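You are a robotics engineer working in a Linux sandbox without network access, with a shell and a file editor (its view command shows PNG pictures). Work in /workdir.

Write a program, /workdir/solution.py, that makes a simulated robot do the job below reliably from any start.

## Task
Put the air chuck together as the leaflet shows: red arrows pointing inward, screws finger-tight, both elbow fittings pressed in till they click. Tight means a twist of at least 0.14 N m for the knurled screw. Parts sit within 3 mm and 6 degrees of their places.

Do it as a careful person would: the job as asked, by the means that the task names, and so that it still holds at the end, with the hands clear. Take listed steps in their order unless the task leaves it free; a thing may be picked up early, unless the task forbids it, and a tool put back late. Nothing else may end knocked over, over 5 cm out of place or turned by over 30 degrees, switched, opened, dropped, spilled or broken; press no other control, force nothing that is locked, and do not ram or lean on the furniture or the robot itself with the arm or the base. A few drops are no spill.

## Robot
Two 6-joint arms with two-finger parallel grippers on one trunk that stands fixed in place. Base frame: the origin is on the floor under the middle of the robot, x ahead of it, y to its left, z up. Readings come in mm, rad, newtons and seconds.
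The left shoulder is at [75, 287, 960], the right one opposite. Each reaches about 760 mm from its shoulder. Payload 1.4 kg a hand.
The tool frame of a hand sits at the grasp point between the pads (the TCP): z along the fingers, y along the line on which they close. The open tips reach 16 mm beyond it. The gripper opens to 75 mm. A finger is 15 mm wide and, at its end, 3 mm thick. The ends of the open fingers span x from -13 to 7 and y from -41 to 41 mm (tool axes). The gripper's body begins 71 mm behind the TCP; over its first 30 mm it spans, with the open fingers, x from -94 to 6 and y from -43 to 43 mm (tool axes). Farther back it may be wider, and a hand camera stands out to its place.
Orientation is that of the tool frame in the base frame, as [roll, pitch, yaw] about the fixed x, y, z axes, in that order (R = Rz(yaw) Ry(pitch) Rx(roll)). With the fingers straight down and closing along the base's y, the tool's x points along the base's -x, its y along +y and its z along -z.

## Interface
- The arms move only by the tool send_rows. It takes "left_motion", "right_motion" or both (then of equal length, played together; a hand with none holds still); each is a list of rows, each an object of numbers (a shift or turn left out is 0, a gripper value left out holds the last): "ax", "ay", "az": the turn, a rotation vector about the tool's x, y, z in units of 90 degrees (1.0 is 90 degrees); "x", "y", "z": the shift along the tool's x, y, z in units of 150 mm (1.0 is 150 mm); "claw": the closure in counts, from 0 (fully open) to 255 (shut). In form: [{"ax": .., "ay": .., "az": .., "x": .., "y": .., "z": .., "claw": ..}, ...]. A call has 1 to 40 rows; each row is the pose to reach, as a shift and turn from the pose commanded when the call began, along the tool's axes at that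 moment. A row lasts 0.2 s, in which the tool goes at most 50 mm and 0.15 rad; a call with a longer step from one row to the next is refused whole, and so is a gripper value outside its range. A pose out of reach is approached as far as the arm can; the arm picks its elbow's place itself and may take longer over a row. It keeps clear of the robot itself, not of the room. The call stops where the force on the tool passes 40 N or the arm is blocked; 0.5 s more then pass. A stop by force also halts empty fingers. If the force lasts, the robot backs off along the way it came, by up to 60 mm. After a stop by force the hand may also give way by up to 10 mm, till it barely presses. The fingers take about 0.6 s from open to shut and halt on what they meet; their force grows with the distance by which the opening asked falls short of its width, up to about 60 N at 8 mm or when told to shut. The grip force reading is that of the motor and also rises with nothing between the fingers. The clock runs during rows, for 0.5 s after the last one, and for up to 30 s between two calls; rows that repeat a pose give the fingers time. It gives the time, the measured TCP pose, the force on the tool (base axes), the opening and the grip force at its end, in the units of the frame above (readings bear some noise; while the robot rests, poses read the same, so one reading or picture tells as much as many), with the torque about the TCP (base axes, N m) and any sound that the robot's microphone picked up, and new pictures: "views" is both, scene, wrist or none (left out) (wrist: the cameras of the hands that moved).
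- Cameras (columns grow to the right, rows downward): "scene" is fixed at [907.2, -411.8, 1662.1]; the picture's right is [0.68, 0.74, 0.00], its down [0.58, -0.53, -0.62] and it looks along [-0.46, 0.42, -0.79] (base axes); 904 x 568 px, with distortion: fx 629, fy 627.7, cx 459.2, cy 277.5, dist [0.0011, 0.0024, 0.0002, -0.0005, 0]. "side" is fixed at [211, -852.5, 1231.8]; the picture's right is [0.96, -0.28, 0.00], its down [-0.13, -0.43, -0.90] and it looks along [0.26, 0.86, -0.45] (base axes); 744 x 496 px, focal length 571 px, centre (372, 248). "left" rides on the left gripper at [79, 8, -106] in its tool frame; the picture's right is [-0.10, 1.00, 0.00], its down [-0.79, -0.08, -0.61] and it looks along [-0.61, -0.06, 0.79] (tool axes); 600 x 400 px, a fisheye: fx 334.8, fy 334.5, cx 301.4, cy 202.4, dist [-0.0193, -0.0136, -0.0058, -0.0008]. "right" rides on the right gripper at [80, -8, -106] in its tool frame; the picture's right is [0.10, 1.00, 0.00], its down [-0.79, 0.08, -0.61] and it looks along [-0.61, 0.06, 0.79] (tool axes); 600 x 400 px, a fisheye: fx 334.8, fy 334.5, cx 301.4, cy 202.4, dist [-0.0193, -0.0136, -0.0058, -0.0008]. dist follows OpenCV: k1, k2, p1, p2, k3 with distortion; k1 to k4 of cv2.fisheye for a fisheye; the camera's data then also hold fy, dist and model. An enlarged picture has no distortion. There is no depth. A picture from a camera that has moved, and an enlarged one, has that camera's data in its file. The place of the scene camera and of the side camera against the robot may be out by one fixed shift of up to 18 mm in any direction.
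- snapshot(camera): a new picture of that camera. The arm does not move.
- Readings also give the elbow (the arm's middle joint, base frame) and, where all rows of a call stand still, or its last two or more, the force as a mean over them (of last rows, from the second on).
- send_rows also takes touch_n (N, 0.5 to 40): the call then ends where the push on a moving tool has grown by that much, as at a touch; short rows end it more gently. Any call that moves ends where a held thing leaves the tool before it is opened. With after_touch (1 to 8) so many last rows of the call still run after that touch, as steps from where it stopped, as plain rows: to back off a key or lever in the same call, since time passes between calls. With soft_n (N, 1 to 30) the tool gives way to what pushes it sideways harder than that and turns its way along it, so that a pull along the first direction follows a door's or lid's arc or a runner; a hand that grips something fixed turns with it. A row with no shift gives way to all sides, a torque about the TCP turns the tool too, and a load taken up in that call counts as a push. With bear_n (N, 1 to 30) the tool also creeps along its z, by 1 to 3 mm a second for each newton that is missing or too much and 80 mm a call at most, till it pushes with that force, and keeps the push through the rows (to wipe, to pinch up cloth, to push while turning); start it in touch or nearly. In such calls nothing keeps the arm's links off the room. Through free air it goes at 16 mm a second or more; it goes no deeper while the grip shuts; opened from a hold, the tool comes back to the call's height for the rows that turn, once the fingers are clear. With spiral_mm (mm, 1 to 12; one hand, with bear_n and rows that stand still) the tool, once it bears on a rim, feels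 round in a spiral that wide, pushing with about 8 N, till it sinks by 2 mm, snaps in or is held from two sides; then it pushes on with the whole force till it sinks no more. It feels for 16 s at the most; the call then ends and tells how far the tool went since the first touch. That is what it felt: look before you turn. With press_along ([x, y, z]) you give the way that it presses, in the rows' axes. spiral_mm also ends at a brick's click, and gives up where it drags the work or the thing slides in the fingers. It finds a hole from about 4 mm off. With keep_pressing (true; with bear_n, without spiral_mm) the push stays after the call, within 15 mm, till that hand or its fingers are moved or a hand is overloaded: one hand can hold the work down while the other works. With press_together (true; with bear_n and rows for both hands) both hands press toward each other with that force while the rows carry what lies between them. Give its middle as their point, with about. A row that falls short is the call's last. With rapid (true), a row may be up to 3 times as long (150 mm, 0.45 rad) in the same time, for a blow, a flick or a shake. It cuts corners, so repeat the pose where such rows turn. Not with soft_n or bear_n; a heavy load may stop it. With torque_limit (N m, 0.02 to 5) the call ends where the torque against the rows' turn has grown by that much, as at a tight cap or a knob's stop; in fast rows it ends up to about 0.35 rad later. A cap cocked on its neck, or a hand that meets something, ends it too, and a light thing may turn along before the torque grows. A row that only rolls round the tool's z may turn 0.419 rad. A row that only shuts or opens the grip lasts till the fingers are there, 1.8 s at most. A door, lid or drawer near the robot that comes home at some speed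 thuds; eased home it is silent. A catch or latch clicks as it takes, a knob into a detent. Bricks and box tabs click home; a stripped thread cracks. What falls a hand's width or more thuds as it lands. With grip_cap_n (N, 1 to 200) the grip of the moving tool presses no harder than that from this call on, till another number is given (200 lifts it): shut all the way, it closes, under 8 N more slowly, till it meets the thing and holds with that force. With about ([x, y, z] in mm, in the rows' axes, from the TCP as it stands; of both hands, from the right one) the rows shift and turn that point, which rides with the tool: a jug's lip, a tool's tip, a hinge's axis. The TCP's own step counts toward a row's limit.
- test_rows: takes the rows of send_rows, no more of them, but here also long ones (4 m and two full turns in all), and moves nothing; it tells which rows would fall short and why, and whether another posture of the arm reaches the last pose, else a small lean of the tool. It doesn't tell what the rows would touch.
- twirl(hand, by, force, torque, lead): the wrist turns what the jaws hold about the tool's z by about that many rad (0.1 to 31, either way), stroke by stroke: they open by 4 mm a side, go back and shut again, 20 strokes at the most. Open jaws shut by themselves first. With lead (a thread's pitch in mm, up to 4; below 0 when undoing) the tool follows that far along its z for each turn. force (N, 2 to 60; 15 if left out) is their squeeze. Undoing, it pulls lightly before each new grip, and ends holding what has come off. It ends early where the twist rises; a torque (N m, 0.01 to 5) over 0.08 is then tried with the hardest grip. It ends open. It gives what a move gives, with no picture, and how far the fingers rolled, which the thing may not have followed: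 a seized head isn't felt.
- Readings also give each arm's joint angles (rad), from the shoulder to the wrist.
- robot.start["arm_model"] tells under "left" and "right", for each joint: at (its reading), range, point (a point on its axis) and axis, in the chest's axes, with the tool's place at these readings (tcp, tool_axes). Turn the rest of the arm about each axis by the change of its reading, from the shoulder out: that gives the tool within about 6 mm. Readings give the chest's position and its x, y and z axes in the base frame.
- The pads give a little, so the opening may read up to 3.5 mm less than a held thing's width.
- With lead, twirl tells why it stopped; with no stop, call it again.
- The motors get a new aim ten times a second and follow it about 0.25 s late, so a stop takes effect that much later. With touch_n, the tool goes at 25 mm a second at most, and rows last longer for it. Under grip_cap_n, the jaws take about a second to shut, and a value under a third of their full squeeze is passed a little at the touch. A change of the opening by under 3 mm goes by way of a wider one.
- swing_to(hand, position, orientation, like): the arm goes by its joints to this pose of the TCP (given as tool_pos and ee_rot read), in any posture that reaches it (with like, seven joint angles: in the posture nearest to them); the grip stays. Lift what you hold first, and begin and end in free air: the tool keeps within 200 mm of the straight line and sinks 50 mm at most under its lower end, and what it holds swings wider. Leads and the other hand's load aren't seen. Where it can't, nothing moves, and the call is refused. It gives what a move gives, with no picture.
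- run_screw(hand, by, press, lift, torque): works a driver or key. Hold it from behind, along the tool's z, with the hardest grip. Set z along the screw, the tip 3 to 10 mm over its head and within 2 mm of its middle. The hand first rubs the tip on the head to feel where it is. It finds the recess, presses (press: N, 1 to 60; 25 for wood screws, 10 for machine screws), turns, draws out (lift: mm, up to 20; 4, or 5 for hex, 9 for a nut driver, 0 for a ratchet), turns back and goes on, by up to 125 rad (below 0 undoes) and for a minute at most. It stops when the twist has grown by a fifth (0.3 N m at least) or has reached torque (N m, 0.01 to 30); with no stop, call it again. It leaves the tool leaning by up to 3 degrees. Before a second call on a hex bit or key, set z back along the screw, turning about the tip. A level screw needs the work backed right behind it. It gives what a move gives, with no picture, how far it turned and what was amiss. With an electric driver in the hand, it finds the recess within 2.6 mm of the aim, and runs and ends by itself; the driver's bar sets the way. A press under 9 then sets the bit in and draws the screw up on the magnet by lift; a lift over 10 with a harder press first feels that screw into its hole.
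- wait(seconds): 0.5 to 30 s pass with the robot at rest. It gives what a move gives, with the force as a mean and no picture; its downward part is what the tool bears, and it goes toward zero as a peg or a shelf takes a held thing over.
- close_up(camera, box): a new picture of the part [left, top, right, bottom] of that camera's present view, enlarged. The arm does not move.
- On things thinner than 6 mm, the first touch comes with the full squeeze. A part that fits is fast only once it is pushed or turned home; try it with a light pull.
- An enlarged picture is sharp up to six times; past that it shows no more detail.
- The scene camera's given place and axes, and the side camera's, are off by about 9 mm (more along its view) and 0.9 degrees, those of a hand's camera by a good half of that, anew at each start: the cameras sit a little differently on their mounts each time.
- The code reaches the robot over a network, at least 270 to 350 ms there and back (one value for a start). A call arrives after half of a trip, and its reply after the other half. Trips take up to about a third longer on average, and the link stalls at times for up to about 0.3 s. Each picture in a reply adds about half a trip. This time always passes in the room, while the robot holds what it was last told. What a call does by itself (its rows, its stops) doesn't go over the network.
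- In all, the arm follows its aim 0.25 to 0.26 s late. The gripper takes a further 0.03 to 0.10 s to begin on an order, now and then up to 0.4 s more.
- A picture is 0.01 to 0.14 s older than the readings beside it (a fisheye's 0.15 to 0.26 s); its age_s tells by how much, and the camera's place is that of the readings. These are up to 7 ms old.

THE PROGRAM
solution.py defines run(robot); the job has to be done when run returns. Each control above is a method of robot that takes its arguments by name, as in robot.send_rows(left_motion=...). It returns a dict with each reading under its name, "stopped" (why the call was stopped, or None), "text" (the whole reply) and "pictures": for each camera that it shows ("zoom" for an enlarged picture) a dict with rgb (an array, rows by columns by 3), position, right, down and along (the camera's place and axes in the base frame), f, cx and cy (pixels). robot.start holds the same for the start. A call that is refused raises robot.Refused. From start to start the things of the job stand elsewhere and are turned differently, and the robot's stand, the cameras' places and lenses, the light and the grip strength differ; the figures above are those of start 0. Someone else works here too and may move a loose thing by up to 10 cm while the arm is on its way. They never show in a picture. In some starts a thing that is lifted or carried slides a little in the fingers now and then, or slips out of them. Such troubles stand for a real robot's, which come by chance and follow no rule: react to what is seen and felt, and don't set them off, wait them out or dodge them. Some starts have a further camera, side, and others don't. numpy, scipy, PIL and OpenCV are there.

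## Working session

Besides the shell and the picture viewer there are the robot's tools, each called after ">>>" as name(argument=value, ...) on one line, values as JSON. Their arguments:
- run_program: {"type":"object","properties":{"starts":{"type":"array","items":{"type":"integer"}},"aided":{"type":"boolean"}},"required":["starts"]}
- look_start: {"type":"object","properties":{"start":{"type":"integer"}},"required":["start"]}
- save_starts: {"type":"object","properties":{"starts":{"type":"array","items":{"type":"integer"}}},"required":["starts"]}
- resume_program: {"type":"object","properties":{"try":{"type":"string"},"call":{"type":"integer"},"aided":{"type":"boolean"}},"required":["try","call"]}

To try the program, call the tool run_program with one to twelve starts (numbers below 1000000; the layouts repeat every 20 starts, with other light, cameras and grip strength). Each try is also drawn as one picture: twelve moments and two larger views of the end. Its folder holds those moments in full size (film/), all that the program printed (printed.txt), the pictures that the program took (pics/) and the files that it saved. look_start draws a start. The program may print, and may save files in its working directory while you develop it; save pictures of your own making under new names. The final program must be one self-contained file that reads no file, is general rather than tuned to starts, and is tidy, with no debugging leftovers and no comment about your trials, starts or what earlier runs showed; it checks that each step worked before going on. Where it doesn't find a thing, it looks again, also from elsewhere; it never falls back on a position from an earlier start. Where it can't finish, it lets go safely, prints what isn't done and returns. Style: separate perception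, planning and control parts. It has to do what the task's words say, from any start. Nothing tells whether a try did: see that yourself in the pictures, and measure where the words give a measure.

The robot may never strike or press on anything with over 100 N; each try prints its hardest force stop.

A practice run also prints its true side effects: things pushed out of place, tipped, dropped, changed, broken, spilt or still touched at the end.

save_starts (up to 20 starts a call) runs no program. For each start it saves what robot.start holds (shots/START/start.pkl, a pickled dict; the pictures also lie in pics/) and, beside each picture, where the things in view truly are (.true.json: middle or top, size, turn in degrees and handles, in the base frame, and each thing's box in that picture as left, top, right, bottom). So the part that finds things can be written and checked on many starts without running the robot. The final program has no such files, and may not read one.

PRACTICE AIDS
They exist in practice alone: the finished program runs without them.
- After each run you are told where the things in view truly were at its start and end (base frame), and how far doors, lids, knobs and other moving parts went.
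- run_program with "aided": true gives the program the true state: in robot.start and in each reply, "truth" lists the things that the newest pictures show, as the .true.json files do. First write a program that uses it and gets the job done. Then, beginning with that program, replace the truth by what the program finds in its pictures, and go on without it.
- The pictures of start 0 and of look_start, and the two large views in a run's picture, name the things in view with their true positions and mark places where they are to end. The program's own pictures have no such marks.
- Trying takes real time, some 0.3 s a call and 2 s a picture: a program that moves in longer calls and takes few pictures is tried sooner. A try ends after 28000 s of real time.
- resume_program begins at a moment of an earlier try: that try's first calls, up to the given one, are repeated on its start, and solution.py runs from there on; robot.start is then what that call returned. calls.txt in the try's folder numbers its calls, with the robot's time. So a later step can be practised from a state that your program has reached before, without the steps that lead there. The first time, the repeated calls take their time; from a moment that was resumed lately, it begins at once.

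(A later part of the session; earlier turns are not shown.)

View /workdir/dev/t.png

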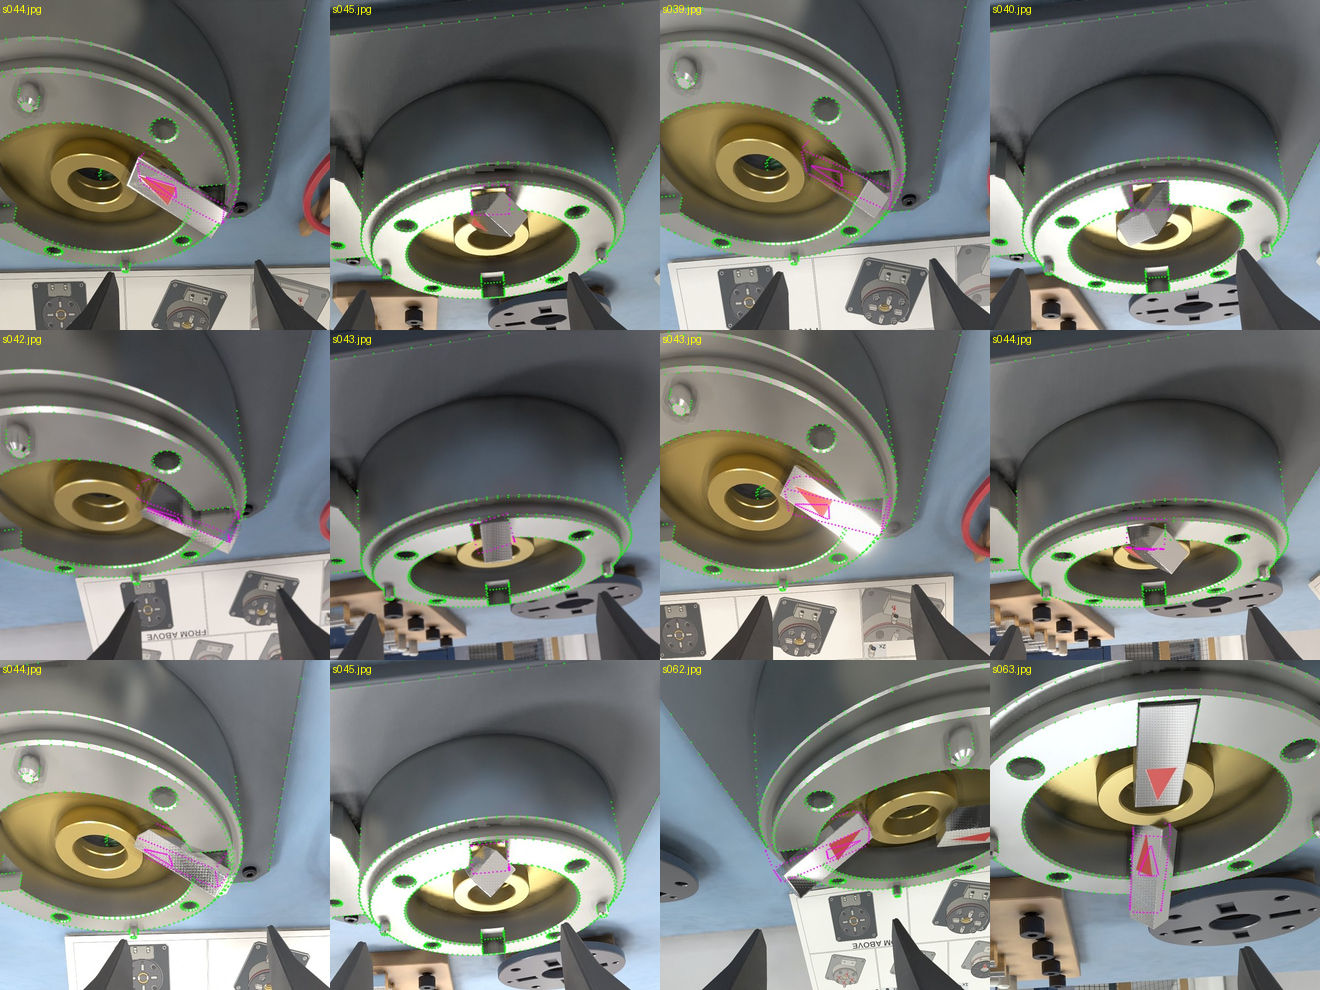

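```bash
cd /workdir; wc -l src/*.py; cat src/i_job.py
```

```text
    96 src/a_base.py
   193 src/b_arm.py
   233 src/c_track.py
   418 src/d_shapes.py
   223 src/e_kinds.py
   227 src/e_plan.py
   304 src/f_hand.py
   353 src/g_cell.py
   303 src/h_handle.py
    83 src/h_screw.py
   238 src/i_job.py
  2671 total
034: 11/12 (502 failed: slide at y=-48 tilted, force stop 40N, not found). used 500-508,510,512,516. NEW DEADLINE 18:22
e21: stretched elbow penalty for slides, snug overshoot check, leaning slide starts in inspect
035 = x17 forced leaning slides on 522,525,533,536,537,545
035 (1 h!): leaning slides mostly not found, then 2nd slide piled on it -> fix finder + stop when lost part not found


# ======================================================================================
# The job
# ======================================================================================

# The leaflet's steps, in stages of parts that stay in sight together: each with its seat in the chuck body's frame.
STAGES = [[(SPRING, flat(*at, -49)) for at in Body.POCKETS],
          [(PISTON, flat(0, 0, -29))],
          [(SLIDE, flat(0, 0, 0, yaw) @ flat(41.3, 0, -12.7)) for yaw in (90, -90)] + [(RING, flat(0, 0, Body.STEP))],
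          [(COVER, flat(0, 0, 0))],
          [(SCREW, flat(*at, -7)) for at in Body.SCREW_HOLES],
          [(BLOCK, flat(0, 0, 0, yaw) @ flat(42, 0, 5)) for yaw in (0, 90, -90, 180)]
          + [(ELBOW, flat(*at, Body.MANIFOLD)) for at in Body.PORTS]]


class Seat:
    """The place of one part in the chuck, and the thing that has been fitted there."""

    def __init__(self, cell, kind, place):
        self.cell, self.kind, self.place, self.thing = cell, kind, place, None

    @property
    def T(self):
        return self.cell.body @ self.place

    def holds(self, T, slack=1.0):
        """Whether a part in the pose T is in this seat; a screw need only stand in its hole."""
        off, turn = self.kind.misfit(T, self.T)
        if self.kind is SCREW:
            off[2] -= np.clip(off[2], 0, self.kind.proud)
        return norm(off) < (1.4 if self.kind is SLIDE else 2.2) * slack and turn < 4.8 * slack

    def holds_short(self, T):
        """Whether a part in the pose T is a slide that lies in this notch, but too far in."""
        short = -self.kind.misfit(T, self.T)[0][0]
        return self.kind is SLIDE and 0 < short < 9 and self.holds(T @ flat(short, 0, 0), 1.4)


class Job:
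    """Fills the seats in the leaflet's order.

    For the present seat, setbacks are the grips that have gone wrong, and pushes is how often a slide has been pushed.
    """

    def __init__(self, cell):
        self.cell, self.finder, self.handler = cell, Finder(cell), Handler(cell)
        self.stages = [[Seat(cell, *seat) for seat in stage] for stage in STAGES]
        self.hand, self.move, self.setbacks, self.pushes = cell.left, None, [], 0

    # ---- choosing

    def pick(self, seat):
        """The loose part for a seat: one that is in it already, else one that has been moved, else the nearest."""
        return min(self.finder.find(seat.kind),
                   key=lambda thing: (not seat.holds(thing.T), not thing.astray, not thing.handed, abs(thing.T[1, 3])))

    def spot(self, kind):
        """A free place on the bench before the chuck."""
        return np.array([self.cell.body[0, 3] - 150 - max(kind.shape.radius, 35), 0, self.cell.level(Body.BENCH)])

    def stops(self, thing):
        """The ways in which a part can be put down there, to be gripped anew."""
        cell, kind = self.cell, thing.kind
        solids = cell.solids(thing) + [level_solid(cell.level(Body.BENCH)), (Slab(999, 110), pose((0, 0, cell.level(TRAY))))]
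        poses = [flat(0, 0, 0, yaw) for yaw in range(0, kind.period or 1, 15) if not (kind.big or kind.proud)]
        if thing.tumbled:
            poses += [flat(0, 0, 0, yaw) @ T for T in kind.tumbles for yaw in range(0, 360, 30)]
        return [Place(kind, shifted(T, self.spot(kind)), solids, 30) for T in poses]

    def plan(self, thing, seat):
        """The next move that takes a thing toward a seat."""
        cell, kind = self.cell, thing.kind
        tilts = range(-122, 233, 6) if thing.tumbled else range(-20 * thing.astray, 57, 4)
        grips = all_grips(cell.models, kind.holds, tilts)
        for grip in grips:
            grip.cost += 0.25 * sum(map(grip.resembles, self.setbacks))
        near = cell.solids(thing) + [level_solid(thing.ground)] + thing.bumps
        goal = Place(kind, seat.T, cell.solids(thing), kind.depth + (55 if kind is SPRING else 14), seat=True)
        for solids in [near + [cell.trays_round(*thing.solid)]] * thing.astray + [near]:
            for most in (3,) if thing.tumbled else (0, 1, 2)[not thing.handed:]:
                start = Place(kind, thing.T, solids, 30)
                move = plan_route(kind, grips, start, goal, self.stops(thing), most, 18 * thing.tumbled)
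                if move:
                    g = move.grip; say('PLAN', kind.name, g.side, move.last, 'tilt %.0f hd %.0f %.0f' % (g.tilt, heading_of(move.start.T @ g.T), heading_of(move.end.T @ g.T)), g.hold.point, g.hold.width, 'spare %.1f %.1f' % (move.start.spare, move.end.spare), 'up', move.start.T[:3, 2].round(1), move.arrival[:3, 2].round(1))  #DBG
                    return move
        checkpoint(cell, 'nogrip%d' % _N['calls'])  #DBG
        cell.miss(thing)
        raise Failure(f'no grip takes the {kind.name} to its seat')

    # ---- single steps

    def deliver(self):
        """Takes the carried part to the end of the present move and leaves it there."""
        hand, end, kind = self.hand, self.move.end, self.hand.load.kind
        if self.move.last:
            self.handler.insert(hand, end.T, self.move.grip.hold)
            if kind is ELBOW:
                self.handler.click_in(hand)
            self.handler.let_go(hand, end.T, end.spare, kind.depth + (50 if kind is SPRING else 25))
        else:
            self.handler.set_down(hand, self.move.arrival, end.spare, end.T)

    def put_aside(self):
        """Puts the carried part back where it was taken or, if that was in the chuck, on the bench."""
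        T, kind = self.move.start.T, self.hand.load.kind
        if clearance(T[None, :3, 3], [(BODY, self.cell.body)]) < 22:
            T = flat(*self.spot(kind) - UP * kind.points[:, 2].min(), yaw_of(self.hand.carried))
        self.handler.set_down(self.hand, T, self.move.start.spare)

    def secure(self, thing, seat):
        """Checks a part that should be in its seat, and runs it down if it is a screw."""
        cell = self.cell
        thing.T = seat.T
        T = self.handler.inspect(self.hand, thing)
        if not seat.holds(T, 2 if thing.fast else 1):
            thing.T, thing.astray = T, True
            raise (Hopeless if thing.fast else Failure)(f'the {thing.kind.name} is not in its place')
        if thing.kind is SCREW:
            Screwing(cell, thing).run_down()
        cell.loose.remove(thing)
        cell.fitted.append(thing)
        seat.thing = thing

    def advance(self, seat):
        """Takes the next step toward filling a seat; returns whether it is filled."""
        if not self.hand.load:
            thing = self.pick(seat)
            if seat.holds(thing.T):
                self.secure(thing, seat)
                return True
            if seat.holds_short(thing.T) and self.pushes < 3:
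                self.pushes += 1
                self.hand = self.handler.push_home(thing, seat.T)
                return False
            self.move = self.plan(thing, seat)
            self.hand = self.cell.hand(self.move.grip.side)
            self.handler.take(thing, self.move)
        self.deliver()
        return False

    def prepare(self):
        self.cell.loose.clear()
        self.cell.calibrate()
        self.finder.take_stock([kind for stage in STAGES for kind, _ in stage])
        return True

    # ---- going on after a failure

    def free_hands(self):
        """Takes note of a part that has left the fingers, and brings both hands up."""
        hand = self.hand
        if hand.load and not self.move.grip.hold.spans(hand.width):
            say('LOST', hand.load.kind.name, hand.carried[:3, 3], hand.width, hand.heard)  #DBG
            lost = Thing(hand.load.kind, hand.carried)
            lost.astray, hand.load = True, None
            self.cell.missing.append(lost)
        self.handler.part_hands()
        for hand in self.cell.hands:
            self.handler.withdraw(hand)

    def recover(self):
        self.free_hands()
        if self.hand.load and self.setbacks.count(self.move.grip) > 1:
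            self.put_aside()
        while self.cell.missing:
            self.finder.trace(self.cell.missing[-1])
            self.cell.missing.pop()

    def persist(self, step, tries):
        """Repeats a step till it returns true, and sets things right after each failure."""
        failure, self.move, self.setbacks, self.pushes = None, None, [], 0
        for _ in range(tries):
            try:
                if failure:
                    self.recover()
                failure = None
                if step():
                    return
            except Hopeless:
                raise
            except (Failure, ValueError, cv2.error) as error:
                say('FAILURE', error, '' if isinstance(error, Failure) else traceback.format_exc())  #DBG
                failure = error
                self.setbacks += [self.move.grip] if self.move else []
        raise Hopeless(failure or 'a part takes too many moves')

    # ---- the whole

    def fill(self, seat):
        """Fills a seat, or checks it again if it has been filled; returns whether a part had to be moved."""
        say('=== SEAT', seat.kind.name, seat.place[:3, 3], 'again' if seat.thing else '')  #DBG
        if seat.thing:
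            self.cell.fitted.remove(seat.thing)
            self.cell.loose.append(seat.thing)
            seat.thing = None
        self.persist(lambda: self.advance(seat), 18)
        checkpoint(self.cell, 'n%d' % len(self.cell.fitted))  #DBG
        return bool(self.move or self.pushes)

    def assemble(self, stage):
        """Fills a stage's seats, and looks again at each part that a later move may have disturbed."""
        waiting = list(stage)
        for _ in range(4 * len(stage)):
            seat = waiting.pop(0)
            if self.fill(seat):
                waiting += [other for other in stage if other.thing and other not in (seat, *waiting) and not other.thing.fast]
            if not waiting:
                return
        raise Hopeless('parts keep leaving their seats')

    def finish(self):
        """Leaves nothing in the fingers and takes both hands away."""
        self.free_hands()
        if self.hand.load:
            self.put_aside()
        for hand in self.cell.hands:
            self.cell.park(hand)

    def run(self):
        try:
            self.persist(self.prepare, 3)
            for stage in self.stages:
                self.assemble(stage)
        except Hopeless as reason:
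            print(f'Stopped: {reason}.')
        for _ in range(3):
            try:
                self.finish()
                break
            except Failure as reason:
                print(f'The hands are not clear yet: {reason}.')
        missing = [seat.kind.name for stage in self.stages for seat in stage if not seat.thing]
        print('Not fitted: ' + ', '.join(missing) + '.' if missing else 'The chuck is assembled.')


def run(robot):
    Job(Cell(robot)).run()
```

```bash
cd /workdir; cat src/g_cell.py
```

```text
# ======================================================================================
# The work cell: both hands, what is known of the bench, and the ways to look and to travel
# ======================================================================================

BODY = Body()


def ring_of_points(centre, radius, heights=(0,)):
    a = np.arange(12) * np.pi / 6
    return np.vstack([centre + np.c_[radius * np.cos(a), radius * np.sin(a), np.full(12, z)] for z in heights])


class Cell:
    def __init__(self, robot):
        self.left, self.right = self.hands = Hand(robot, 'left'), Hand(robot, 'right')
        self.left.other, self.right.other = self.right, self.left
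        self.body = flat(560, 0, 804)
        self.loose, self.fitted, self.missing = [], [], []

    def hand(self, side):
        return self.left if side == 'left' else self.right

    @property
    def models(self):
        return {hand.side: hand.model for hand in self.hands}

    def level(self, z):
        return self.body[2, 3] + z

    def solids(self, but=None):
        """Everything known on the bench."""
        return [(BODY, self.body)] + [thing.solid for thing in self.fitted + self.loose if thing is not but]

    def trays_round(self, shape, T):
        """A solid that stands for the trays, which may be anywhere but close to this part."""
        half = shape.radius + 13
        return Slab(half, half), pose((*apply(T, shape.middle)[:2], self.level(TRAY)))

    def miss(self, thing):
        self.loose.remove(thing)
        self.missing.append(thing)

    # ---- travelling

    def travel(self, hand, T, width=None, first=True):
        """Takes the tool to the pose T over everything on the bench; the other arm makes way if need be."""
        hand.fix = np.eye(4)
        points = Gripper(hand.width if width is None else width).hull(hand.model.mount)[::2]
        if hand.load:
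            points = np.vstack([points, apply(hand.load.T, hand.load.kind.shape.edges(np.full(3, 300.0))[0])])
        solids = self.solids() + [level_solid(self.level(TRAY))]
        path = plan_path(hand.model, hand.q, hand.model.reach(T, hand.strain), points, solids)
        say(' path gap', *['%.0f' % clearance(apply(hand.model.tool(q), points), solids) for q in (path[0], path[-1])], '%.0f' % min(clearance(apply(hand.model.tool(q), points), solids) for q in path))  #DBG
        gaps = [balls_gap(arm_balls(hand.model, q, 75), hand.other.balls) for q in path[::2]]
        if first and not hand.other.load and (min(gaps) < min(gaps[0] - 3, ARM_ROOM) or gaps[-1] < ARM_ROOM):
            self.park(hand.other, first=False)
        hand.follow(path[1:], width, 0.5 if hand.load else 0.85)

    def park(self, hand, first=True):
        if norm(hand.T[:3, 3] - self.lookout(hand)[:3, 3]) > 25 or hand.width < 70:
            self.travel(hand, self.lookout(hand), 75, first)

    def lookout(self, hand, out=330, aside=300, tilt=12):
        return pose((out, aside * hand.linkage.sign, self.level(156)), tool_turn(0, tilt))

    # ---- looking

    def view(self, hand, points):
        return View(hand.picture(points), hand.camera, hand.solids[:1] + hand.other.solids[:1])

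    def register(self, hand, centre, radius, extra=()):
        """A view of the chuck round a point; the chuck's edges in it tell where the camera truly is."""
        view = self.view(hand, ring_of_points(centre, radius, (-0.3 * radius, 0.3 * radius)))
        covers = [thing for thing in self.fitted if thing.kind is COVER]
        chuck = Group([(BODY, np.eye(4))] + [(COVER.shape, inv(self.body) @ thing.T) for thing in covers])
        others = [thing.solid for thing in self.fitted if thing.kind is not COVER] + list(extra)
        others += hand.solids[1:] + hand.other.solids[1:]
        prior = prior_about(self.body, pose(centre), 2.0, 0.4)
        fit = fit_shape(view, chuck, self.body, prior, 2.5, others)
        if fit.share < 0.68:
            starts = search_shape(view, chuck, self.body, 10, (0,), 1.0, others, level=False)
            fits = [fit_shape(view, chuck, self.body, prior / 4, 4, others, T) for T in starts]
            fit = max([fit, *fits], key=lambda f: f.share)
        correction = self.body @ inv(fit.T)
        say('  register', hand.side, 'share %.2f' % fit.share, fit.count, 'corr', apply(correction, centre) - centre, rotvec(correction) / DEG)  #DBG
        if fit.share > 0.5 and fit.count * fit.share > 28:
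            hand.fix = correction @ hand.fix
            view.camera = hand.camera
            view.blockers = hand.solids[:1] + hand.other.solids[:1]
            view.chuck = (chuck, self.body)  #DBG
            return view
        shot('register', view, [(chuck, fit.T)], others)  #DBG
        raise NotSeen('the chuck is not recognised')

    def watch(self, watcher, shape, T, across=None, shunned=(), ranges=(210, 260, 320)):
        """Puts a hand's camera where it sees a part, if given then across the line of sight from another eye."""
        solids = self.solids() + watcher.other.solids[:1] + [self.trays_round(shape, T)]
        centres, radii = watcher.other.balls
        swept = np.vstack([centres + UP * z for z in (-15, 15, 45)]), np.tile(radii, 3)
        tool = plan_look(watcher.model, shape, T, solids, swept, across, shunned, ranges)
        if tool is None:
            raise NotSeen('there is no place to watch from')
        say(' watch from', tool[:3, 3], heading_of(tool), 180 - tilt_of(tool))  #DBG
        self.travel(watcher, tool, 75)

    def sights(self, hand, thing):
        """Two views of a thing in the chuck: from where the cameras are if they see it, or else from new places."""
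        shape, views, eyes = thing.kind.shape, [], []
        for tries, looker in enumerate([hand, hand.other, hand, hand, hand.other, hand]):
            try:
                if tries > 1:
                    self.park(looker.other)
                    self.watch(looker, shape, thing.T, views[0].camera[:3, 3] if views else None, eyes)
                eye, seen = looker.camera[:3, 3], apply(inv(looker.camera), thing.middle)
                hiding = self.solids(thing) + hand.solids + hand.other.solids
                if tries > 1 or (norm(seen[:2]) < 0.55 * seen[2] < 190 and share_shown(eye, shape, thing.T, hiding) > 0.6):
                    eyes.append(eye)
                    views.append(self.register(looker, thing.middle, max(shape.radius + 14, 65), [thing.solid]))
            except NotSeen:
                continue
            if len(views) == 2:
                break
        if not views:
            raise NotSeen(f'the {thing.kind.name} cannot be looked at')
        return views

    # ---- calibration

    def sight_fingers(self, hand, calibration):
        """Finds where the camera sits on the hand from its own fingers."""
        T, info, mount = np.eye(4), spread(8, 0.5), hand.model.mount
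        for width, span in ((75, 8), (25, 0)):
            hand.set_jaws(width)
            corners = [(0, -width / 2 - 22, 20), (0, width / 2 + 22, 20), (7, 0, -30), (16, 0, 32)]
            view = View(hand.picture(apply(hand.T, corners)), mount)
            offsets = {(a * 0.7 - c * 0.6, b, a * 0.6 + c * 0.8) for a in (-span, 0, span) for b in (-span, 0, span)
                       for c in (-span, 0, span)}
            fit = max((fit_shape(view, Fingertips(width), T, info, 2 + span / 2, start=shifted(T, d)) for d in offsets),
                      key=lambda f: f.share)
            say('tips', hand.side, width, fit.share, untwist(fit.T) * [1, 1, 1, 57, 57, 57])  #DBG
            if fit.share < 0.7:
                return False
            T, info = fit.T, info + fit.info
        calibration.add_seat(hand.side, inv(T) @ mount, info)
        return True

    def sight_body(self, hand, calibration, span):
        """Adds a sighting of the chuck body, which may be span mm off its supposed place."""
        view = self.view(hand, ring_of_points(apply(self.body, (-10, 0, 0)), 85 + span / 2, (0, -35)))
        yaws, step = (range(-12, 13, 3), 4) if span > 30 else ((-2, 0, 2), 2)
        for z in (0, -15, 15, -30, 30, -45):
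            starts = search_shape(view, BODY, shifted(self.body, UP * z), span, yaws, step, keep=step + 1)
            fit = max((fit_shape(view, BODY, T, spread(15, 4), 2 * step) for T in starts), key=lambda f: f.share)
            fit = fit_shape(view, BODY, fit.T, spread(15, 4), 2 * step)
            say('body', hand.side, z, 'share %.2f' % fit.share, fit.count, 'off', untwist(inv(self.body) @ fit.T) * [1, 1, 1, 57, 57, 57])  #DBG
            if fit.share > 0.68:
                calibration.add(hand.side, hand.q, hand.strain, inv(fit.T) @ view.camera, fit.info)
                self.body = calibration.body
                return True
        shot('body', view, [(BODY, fit.T)])  #DBG
        return False

    def calibrate(self):
        """Finds the chuck body, and from several sides of it the errors of both arms."""
        calibration = Calibration(self.models, self.body[:3, 3])
        for hand in self.hands:
            hand.follow([hand.joints(self.lookout(hand, 380, 300, 0))], 75)
        stations = [(260, -30, 40, 10), (220, -85, 25, 10), (220, 12, 28, 10), (170, -30, 22, 0), (200, -55, 38, 15),
                    (300, -5, 30, 0), (260, -60, 30, 15), (240, -15, 35, 15), (200, -45, 28, 10)]
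        for hand in self.hands:
            for aside in (300, 380, 220):
                if self.sight_fingers(hand, calibration):
                    break
                self.travel(hand, self.lookout(hand, 420, aside, 10))
            else:
                raise Failure(f'the {hand.side} camera does not find its fingers')
            sightings = 0
            for distance, heading, elevation, above in stations:
                T = look_pose(hand.model, self.body[:3, 3], distance, heading * hand.linkage.sign, elevation, above)
                if sightings < 6 and (sightings or distance > 210) and hand.model.room(T) > 0.02:
                    self.travel(hand, T, 75)
                    sightings += self.sight_body(hand, calibration, 18 if sightings else 80)
            if sightings < 4:
                raise Failure('the chuck body is not found')
            self.park(hand)
        say('calibrated', calibration.place, *[h.model.values * np.r_[[1e3] * 18, 1, 1, 1, 1e3, 1e3, 1e3] for h in self.hands], sep='\n')  #DBG


# ======================================================================================
# Finding the loose parts, as they are laid out or wherever they have got to
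# ======================================================================================


class Finder:
    STATIONS = [(330, 300, 12), (380, 220, 20), (360, 380, 8)]

    def __init__(self, cell):
        self.cell = cell

    def known(self, kind):
        return [thing for thing in self.cell.loose if thing.kind is kind]

    def rivals(self, kind):
        """The solids of the known things that could be taken for a part of this kind; only springs are green."""
        return [t.solid for t in self.cell.fitted + self.cell.loose if kind is not SPRING or t.kind is SPRING]

    def is_new(self, view, kind, fit):
        """Whether a fit is good, and not that of a thing which is known already."""
        if kind.big:
            return fit.share > 0.45 and fit.count > 40
        known, eye, middle = self.rivals(kind), view.camera[:3, 3], apply(fit.T, [kind.shape.middle])
        twins = [solid for solid in known if solid[0] is kind.shape]
        apart = clearance(middle, known) > 1 and unhidden(eye, middle + 40 * unit(middle - eye), twins)[0]
        return fit.share > 0.6 and fit.count > 40 and apart and in_sight(view, middle, known)[0]

    def is_possible(self, view, kind, fit):
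        """Whether a new find shows edges all round, and does not lie deep in the chuck or the bench."""
        solids = self.rivals(kind) + [(BODY, self.cell.body), level_solid(self.cell.level(Body.BENCH - 8))]
        sunk = distances(apply(fit.T, kind.points), solids) < -4
        return self.is_new(view, kind, fit) and fit.least > 0.65 * kind.plain - 0.05 and sunk.mean() < 0.15

    def laid_out(self, view, kind, area):
        """Fits of a kind that stands as it is laid out, within area (x0, x1, y0, y1)."""
        support = [level_solid(self.cell.level(TRAY if kind is SCREW else kind.level) - 1)]
        spots = spots_in(kind, *area, self.cell.level(kind.level))
        poses = scan(view, kind, np.eye(4), spots, support, 3 if kind.big else 8, alone=not kind.big)
        return sorted((refine(view, kind, T, support) for T in poses), key=lambda fit: -fit.share)

    def survey(self, hand, kinds, station=STATIONS[0]):
        """Looks over one half of the bench and notes the parts of these kinds that stand there as laid out."""
        cell, sign = self.cell, hand.linkage.sign
        cell.travel(hand, cell.lookout(hand, *station), 75)
        across = sorted((90 * sign, 540 * sign))
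        view = cell.view(hand, [(x, y, cell.level(TRAY)) for x in (320, 740) for y in across])
        for kind in kinds:
            for fit in self.laid_out(view, kind, (320, 740 if kind.big else 530, *across)):
                if self.is_new(view, kind, fit) and clearance(apply(fit.T, kind.marks), cell.solids()) > 4:
                    cell.loose.append(Thing(kind, fit.T, fit.share))
        say('survey', *[(t.kind.name, round(t.share, 2), *t.T[:3, 3].round().tolist(), round(float(yaw_of(t.T)))) for t in cell.loose])  #DBG
        shot('survey', view, [t.solid for t in cell.loose])  #DBG

    def take_stock(self, needed):
        """Surveys both halves of the bench, from further stations as long as some of the needed kinds are lacking."""
        cell = self.cell
        for hand, kinds in ((cell.left, KINDS[:4]), (cell.right, KINDS[4:])):
            for station in self.STATIONS:
                lacking = [kind for kind in kinds if len(self.known(kind)) < needed.count(kind)]
                if lacking:
                    self.survey(hand, lacking, station)

    def resting_spots(self, kind, area):
        """A grid over the area at the height where a part would come to rest: on the chuck, or about on the bench."""
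        cell = self.cell
        spots = spots_in(kind, *area, 0)
        chuck = [(BODY, cell.body)] + [thing.solid for thing in cell.fitted if thing.kind in (PISTON, COVER)]
        heights = np.full(spots.shape[:2], cell.level(Body.BENCH + 9))
        for z in map(cell.level, (Body.FLOOR, Body.MANIFOLD, -23, Body.NOTCH, 0, 10)):
            heights[distances(spots.reshape(-1, 3) + UP * (z - 1), chuck).reshape(heights.shape) < 0] = z
        size = 2 * int((kind.shape.radius if kind.big else 7) / kind.grain) + 3
        heights = cv2.morphologyEx(heights, cv2.MORPH_CLOSE, cv2.getStructuringElement(cv2.MORPH_ELLIPSE, (size, size)))
        return (spots + UP * heights[..., None]).reshape(-1, 3)

    def settle(self, view, kind, T):
        """The best fit of a part that shows in the pose T, but may lie on a higher or a lower surface."""
        sight = apply(T, kind.shape.middle) - view.camera[:3, 3]
        fits = [refine(view, kind, shifted(T, sight / sight[2] * z), self.cell.solids(), 2, 5, 4, 2) for z in (-9, 0, 9)]
        return max(fits, key=lambda fit: fit.share + fit.least)

    def candidates(self, view, kind, area):
        """Fits of a part that may lie anyhow within the area, the best first."""
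        cell, spots, fits = self.cell, self.resting_spots(kind, area), []
        spots = spots[distances(spots + UP * 6, self.rivals(kind)) > 0]

        def best(fits):
            new = [fit for fit in fits if self.is_possible(view, kind, fit)]
            return sorted(new, key=lambda fit: 0.2 * (tilt_of(fit.T) > 10) - fit.share - fit.least)

        for rest in [np.eye(4), *kind.tumbles]:
            fits += [self.settle(view, kind, T) for T in scan(view, kind, rest, spots, keep=3)]
            if any(fit.share > kind.plain and fit.least > kind.plain - 0.15 for fit in best(fits)):
                return best(fits)
        fits = sorted((fit for fit in fits if fit.count > 40), key=lambda fit: -fit.share - fit.least)[:3]
        fits += [refine_askew(view, kind, fit, cell.solids()) for fit in fits]
        return best(fits + (self.laid_out(view, kind, area)[:4] if kind.proud else []))

    def confirm(self, hand, kind, fit):
        """Looks at a find from another side; returns the thing if it shows there too."""
        cell, eye = self.cell, hand.camera[:3, 3]
        thing = Thing(kind, fit.T)
        sight = unit(eye - thing.middle)
        thing.doubt, thing.astray = np.eye(3) + 400 * np.outer(sight, sight), True
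        cell.watch(hand, kind.shape, thing.T, eye)
        view = cell.view(hand, ring_of_points(thing.middle, kind.shape.radius + 22, (-22, 22)))
        others = cell.solids() + [level_solid(thing.ground - 1)] * (kind is SCREW)
        starts = [shifted(thing.T, sight * d) for d in range(-28, 29, 4)]
        starts = [T for T in starts if apply(T, kind.points)[:, 2].min() > cell.level(Body.BENCH - 6)] or starts
        fit = max((refine(view, kind, T, others, 2, 0, 4, 4) for T in starts), key=lambda f: f.share + f.least)
        if fit.share < kind.plain:
            fit = refine_askew(view, kind, fit, others)
        say(' confirm %.2f/%.2f' % (fit.share, fit.least), fit.count, apply(fit.T, kind.shape.middle), fit.T[:3, 2], 'moved', apply(fit.T, kind.shape.middle) - thing.middle)  #DBG
        shot('confirm', view, [(kind.shape, fit.T)], others)  #DBG
        thing.update(fit, view.camera[:3, 3])
        return thing if self.is_possible(view, kind, fit) and fit.share > kind.plain - 0.12 else None

    def seek(self, kind, centre, spans=(70, 120, 120, 170)):
        """Looks for a part round a point, from a new place for each span; returns whether it is found."""
        cell, eyes = self.cell, []
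        hand = cell.left if centre[1] > 0 else cell.right
        target = self.resting_spots(BLOCK, (centre[0], centre[0] + 1, centre[1], centre[1] + 1))[0]
        for span in spans:
            try:
                cell.park(hand.other)
                cell.watch(hand, BLOCK.shape, pose(target), None, eyes, (290, 350))
                eyes.append(hand.camera[:3, 3])
                view = cell.view(hand, ring_of_points(target, span + kind.shape.radius))
                fits = self.candidates(view, kind, np.repeat(centre[:2], 2) + [-span, span, -span, span])
                say('seek', kind.name, centre, span, *['%.2f/%.2f %s %s' % (f.share, f.least, apply(f.T, kind.shape.middle).round(), f.T[:3, 2]) for f in fits[:3]])  #DBG
                shot('seek', view, [(kind.shape, f.T) for f in fits[:3]], cell.solids()); VIEWS[-1].update(kind=kind.name, at=centre, span=span, state=snap_state(cell))  #DBG
                thing = self.confirm(hand, kind, fits[0]) if fits else None
            except NotSeen:
                thing = None
            if thing:
                cell.loose.append(thing)
                return True
            hand = hand.other if abs(centre[1]) < 160 else hand
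        return False

    def trace(self, thing):
        """Finds a thing again that is no longer where it was."""
        cell, count = self.cell, len(self.cell.loose)
        if not (thing.handed or thing.astray):
            fellows = [t for t in self.known(thing.kind) if t.T[1, 3] * thing.T[1, 3] > 0 and not (t.handed or t.astray)]
            cell.loose = [t for t in cell.loose if t not in fellows]
            self.survey(cell.left if thing.T[1, 3] > 0 else cell.right, [thing.kind])
        if len(cell.loose) <= count:
            self.seek(thing.kind, thing.middle)

    def find(self, kind):
        """The loose parts of a kind; if none is known, the whole bench is searched."""
        cell = self.cell
        for station in self.STATIONS:
            for hand in cell.hands:
                if not self.known(kind):
                    self.survey(hand, [kind], station)
        for y in (0, 200, -200, 400, -400):
            for x in (cell.body[0, 3], 380, 700):
                if not self.known(kind):
                    self.seek(kind, np.array([x, y, 0]), (110,))
        if not self.known(kind):
            raise Hopeless(f'no loose {kind.name} is found')
        return self.known(kind)
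```

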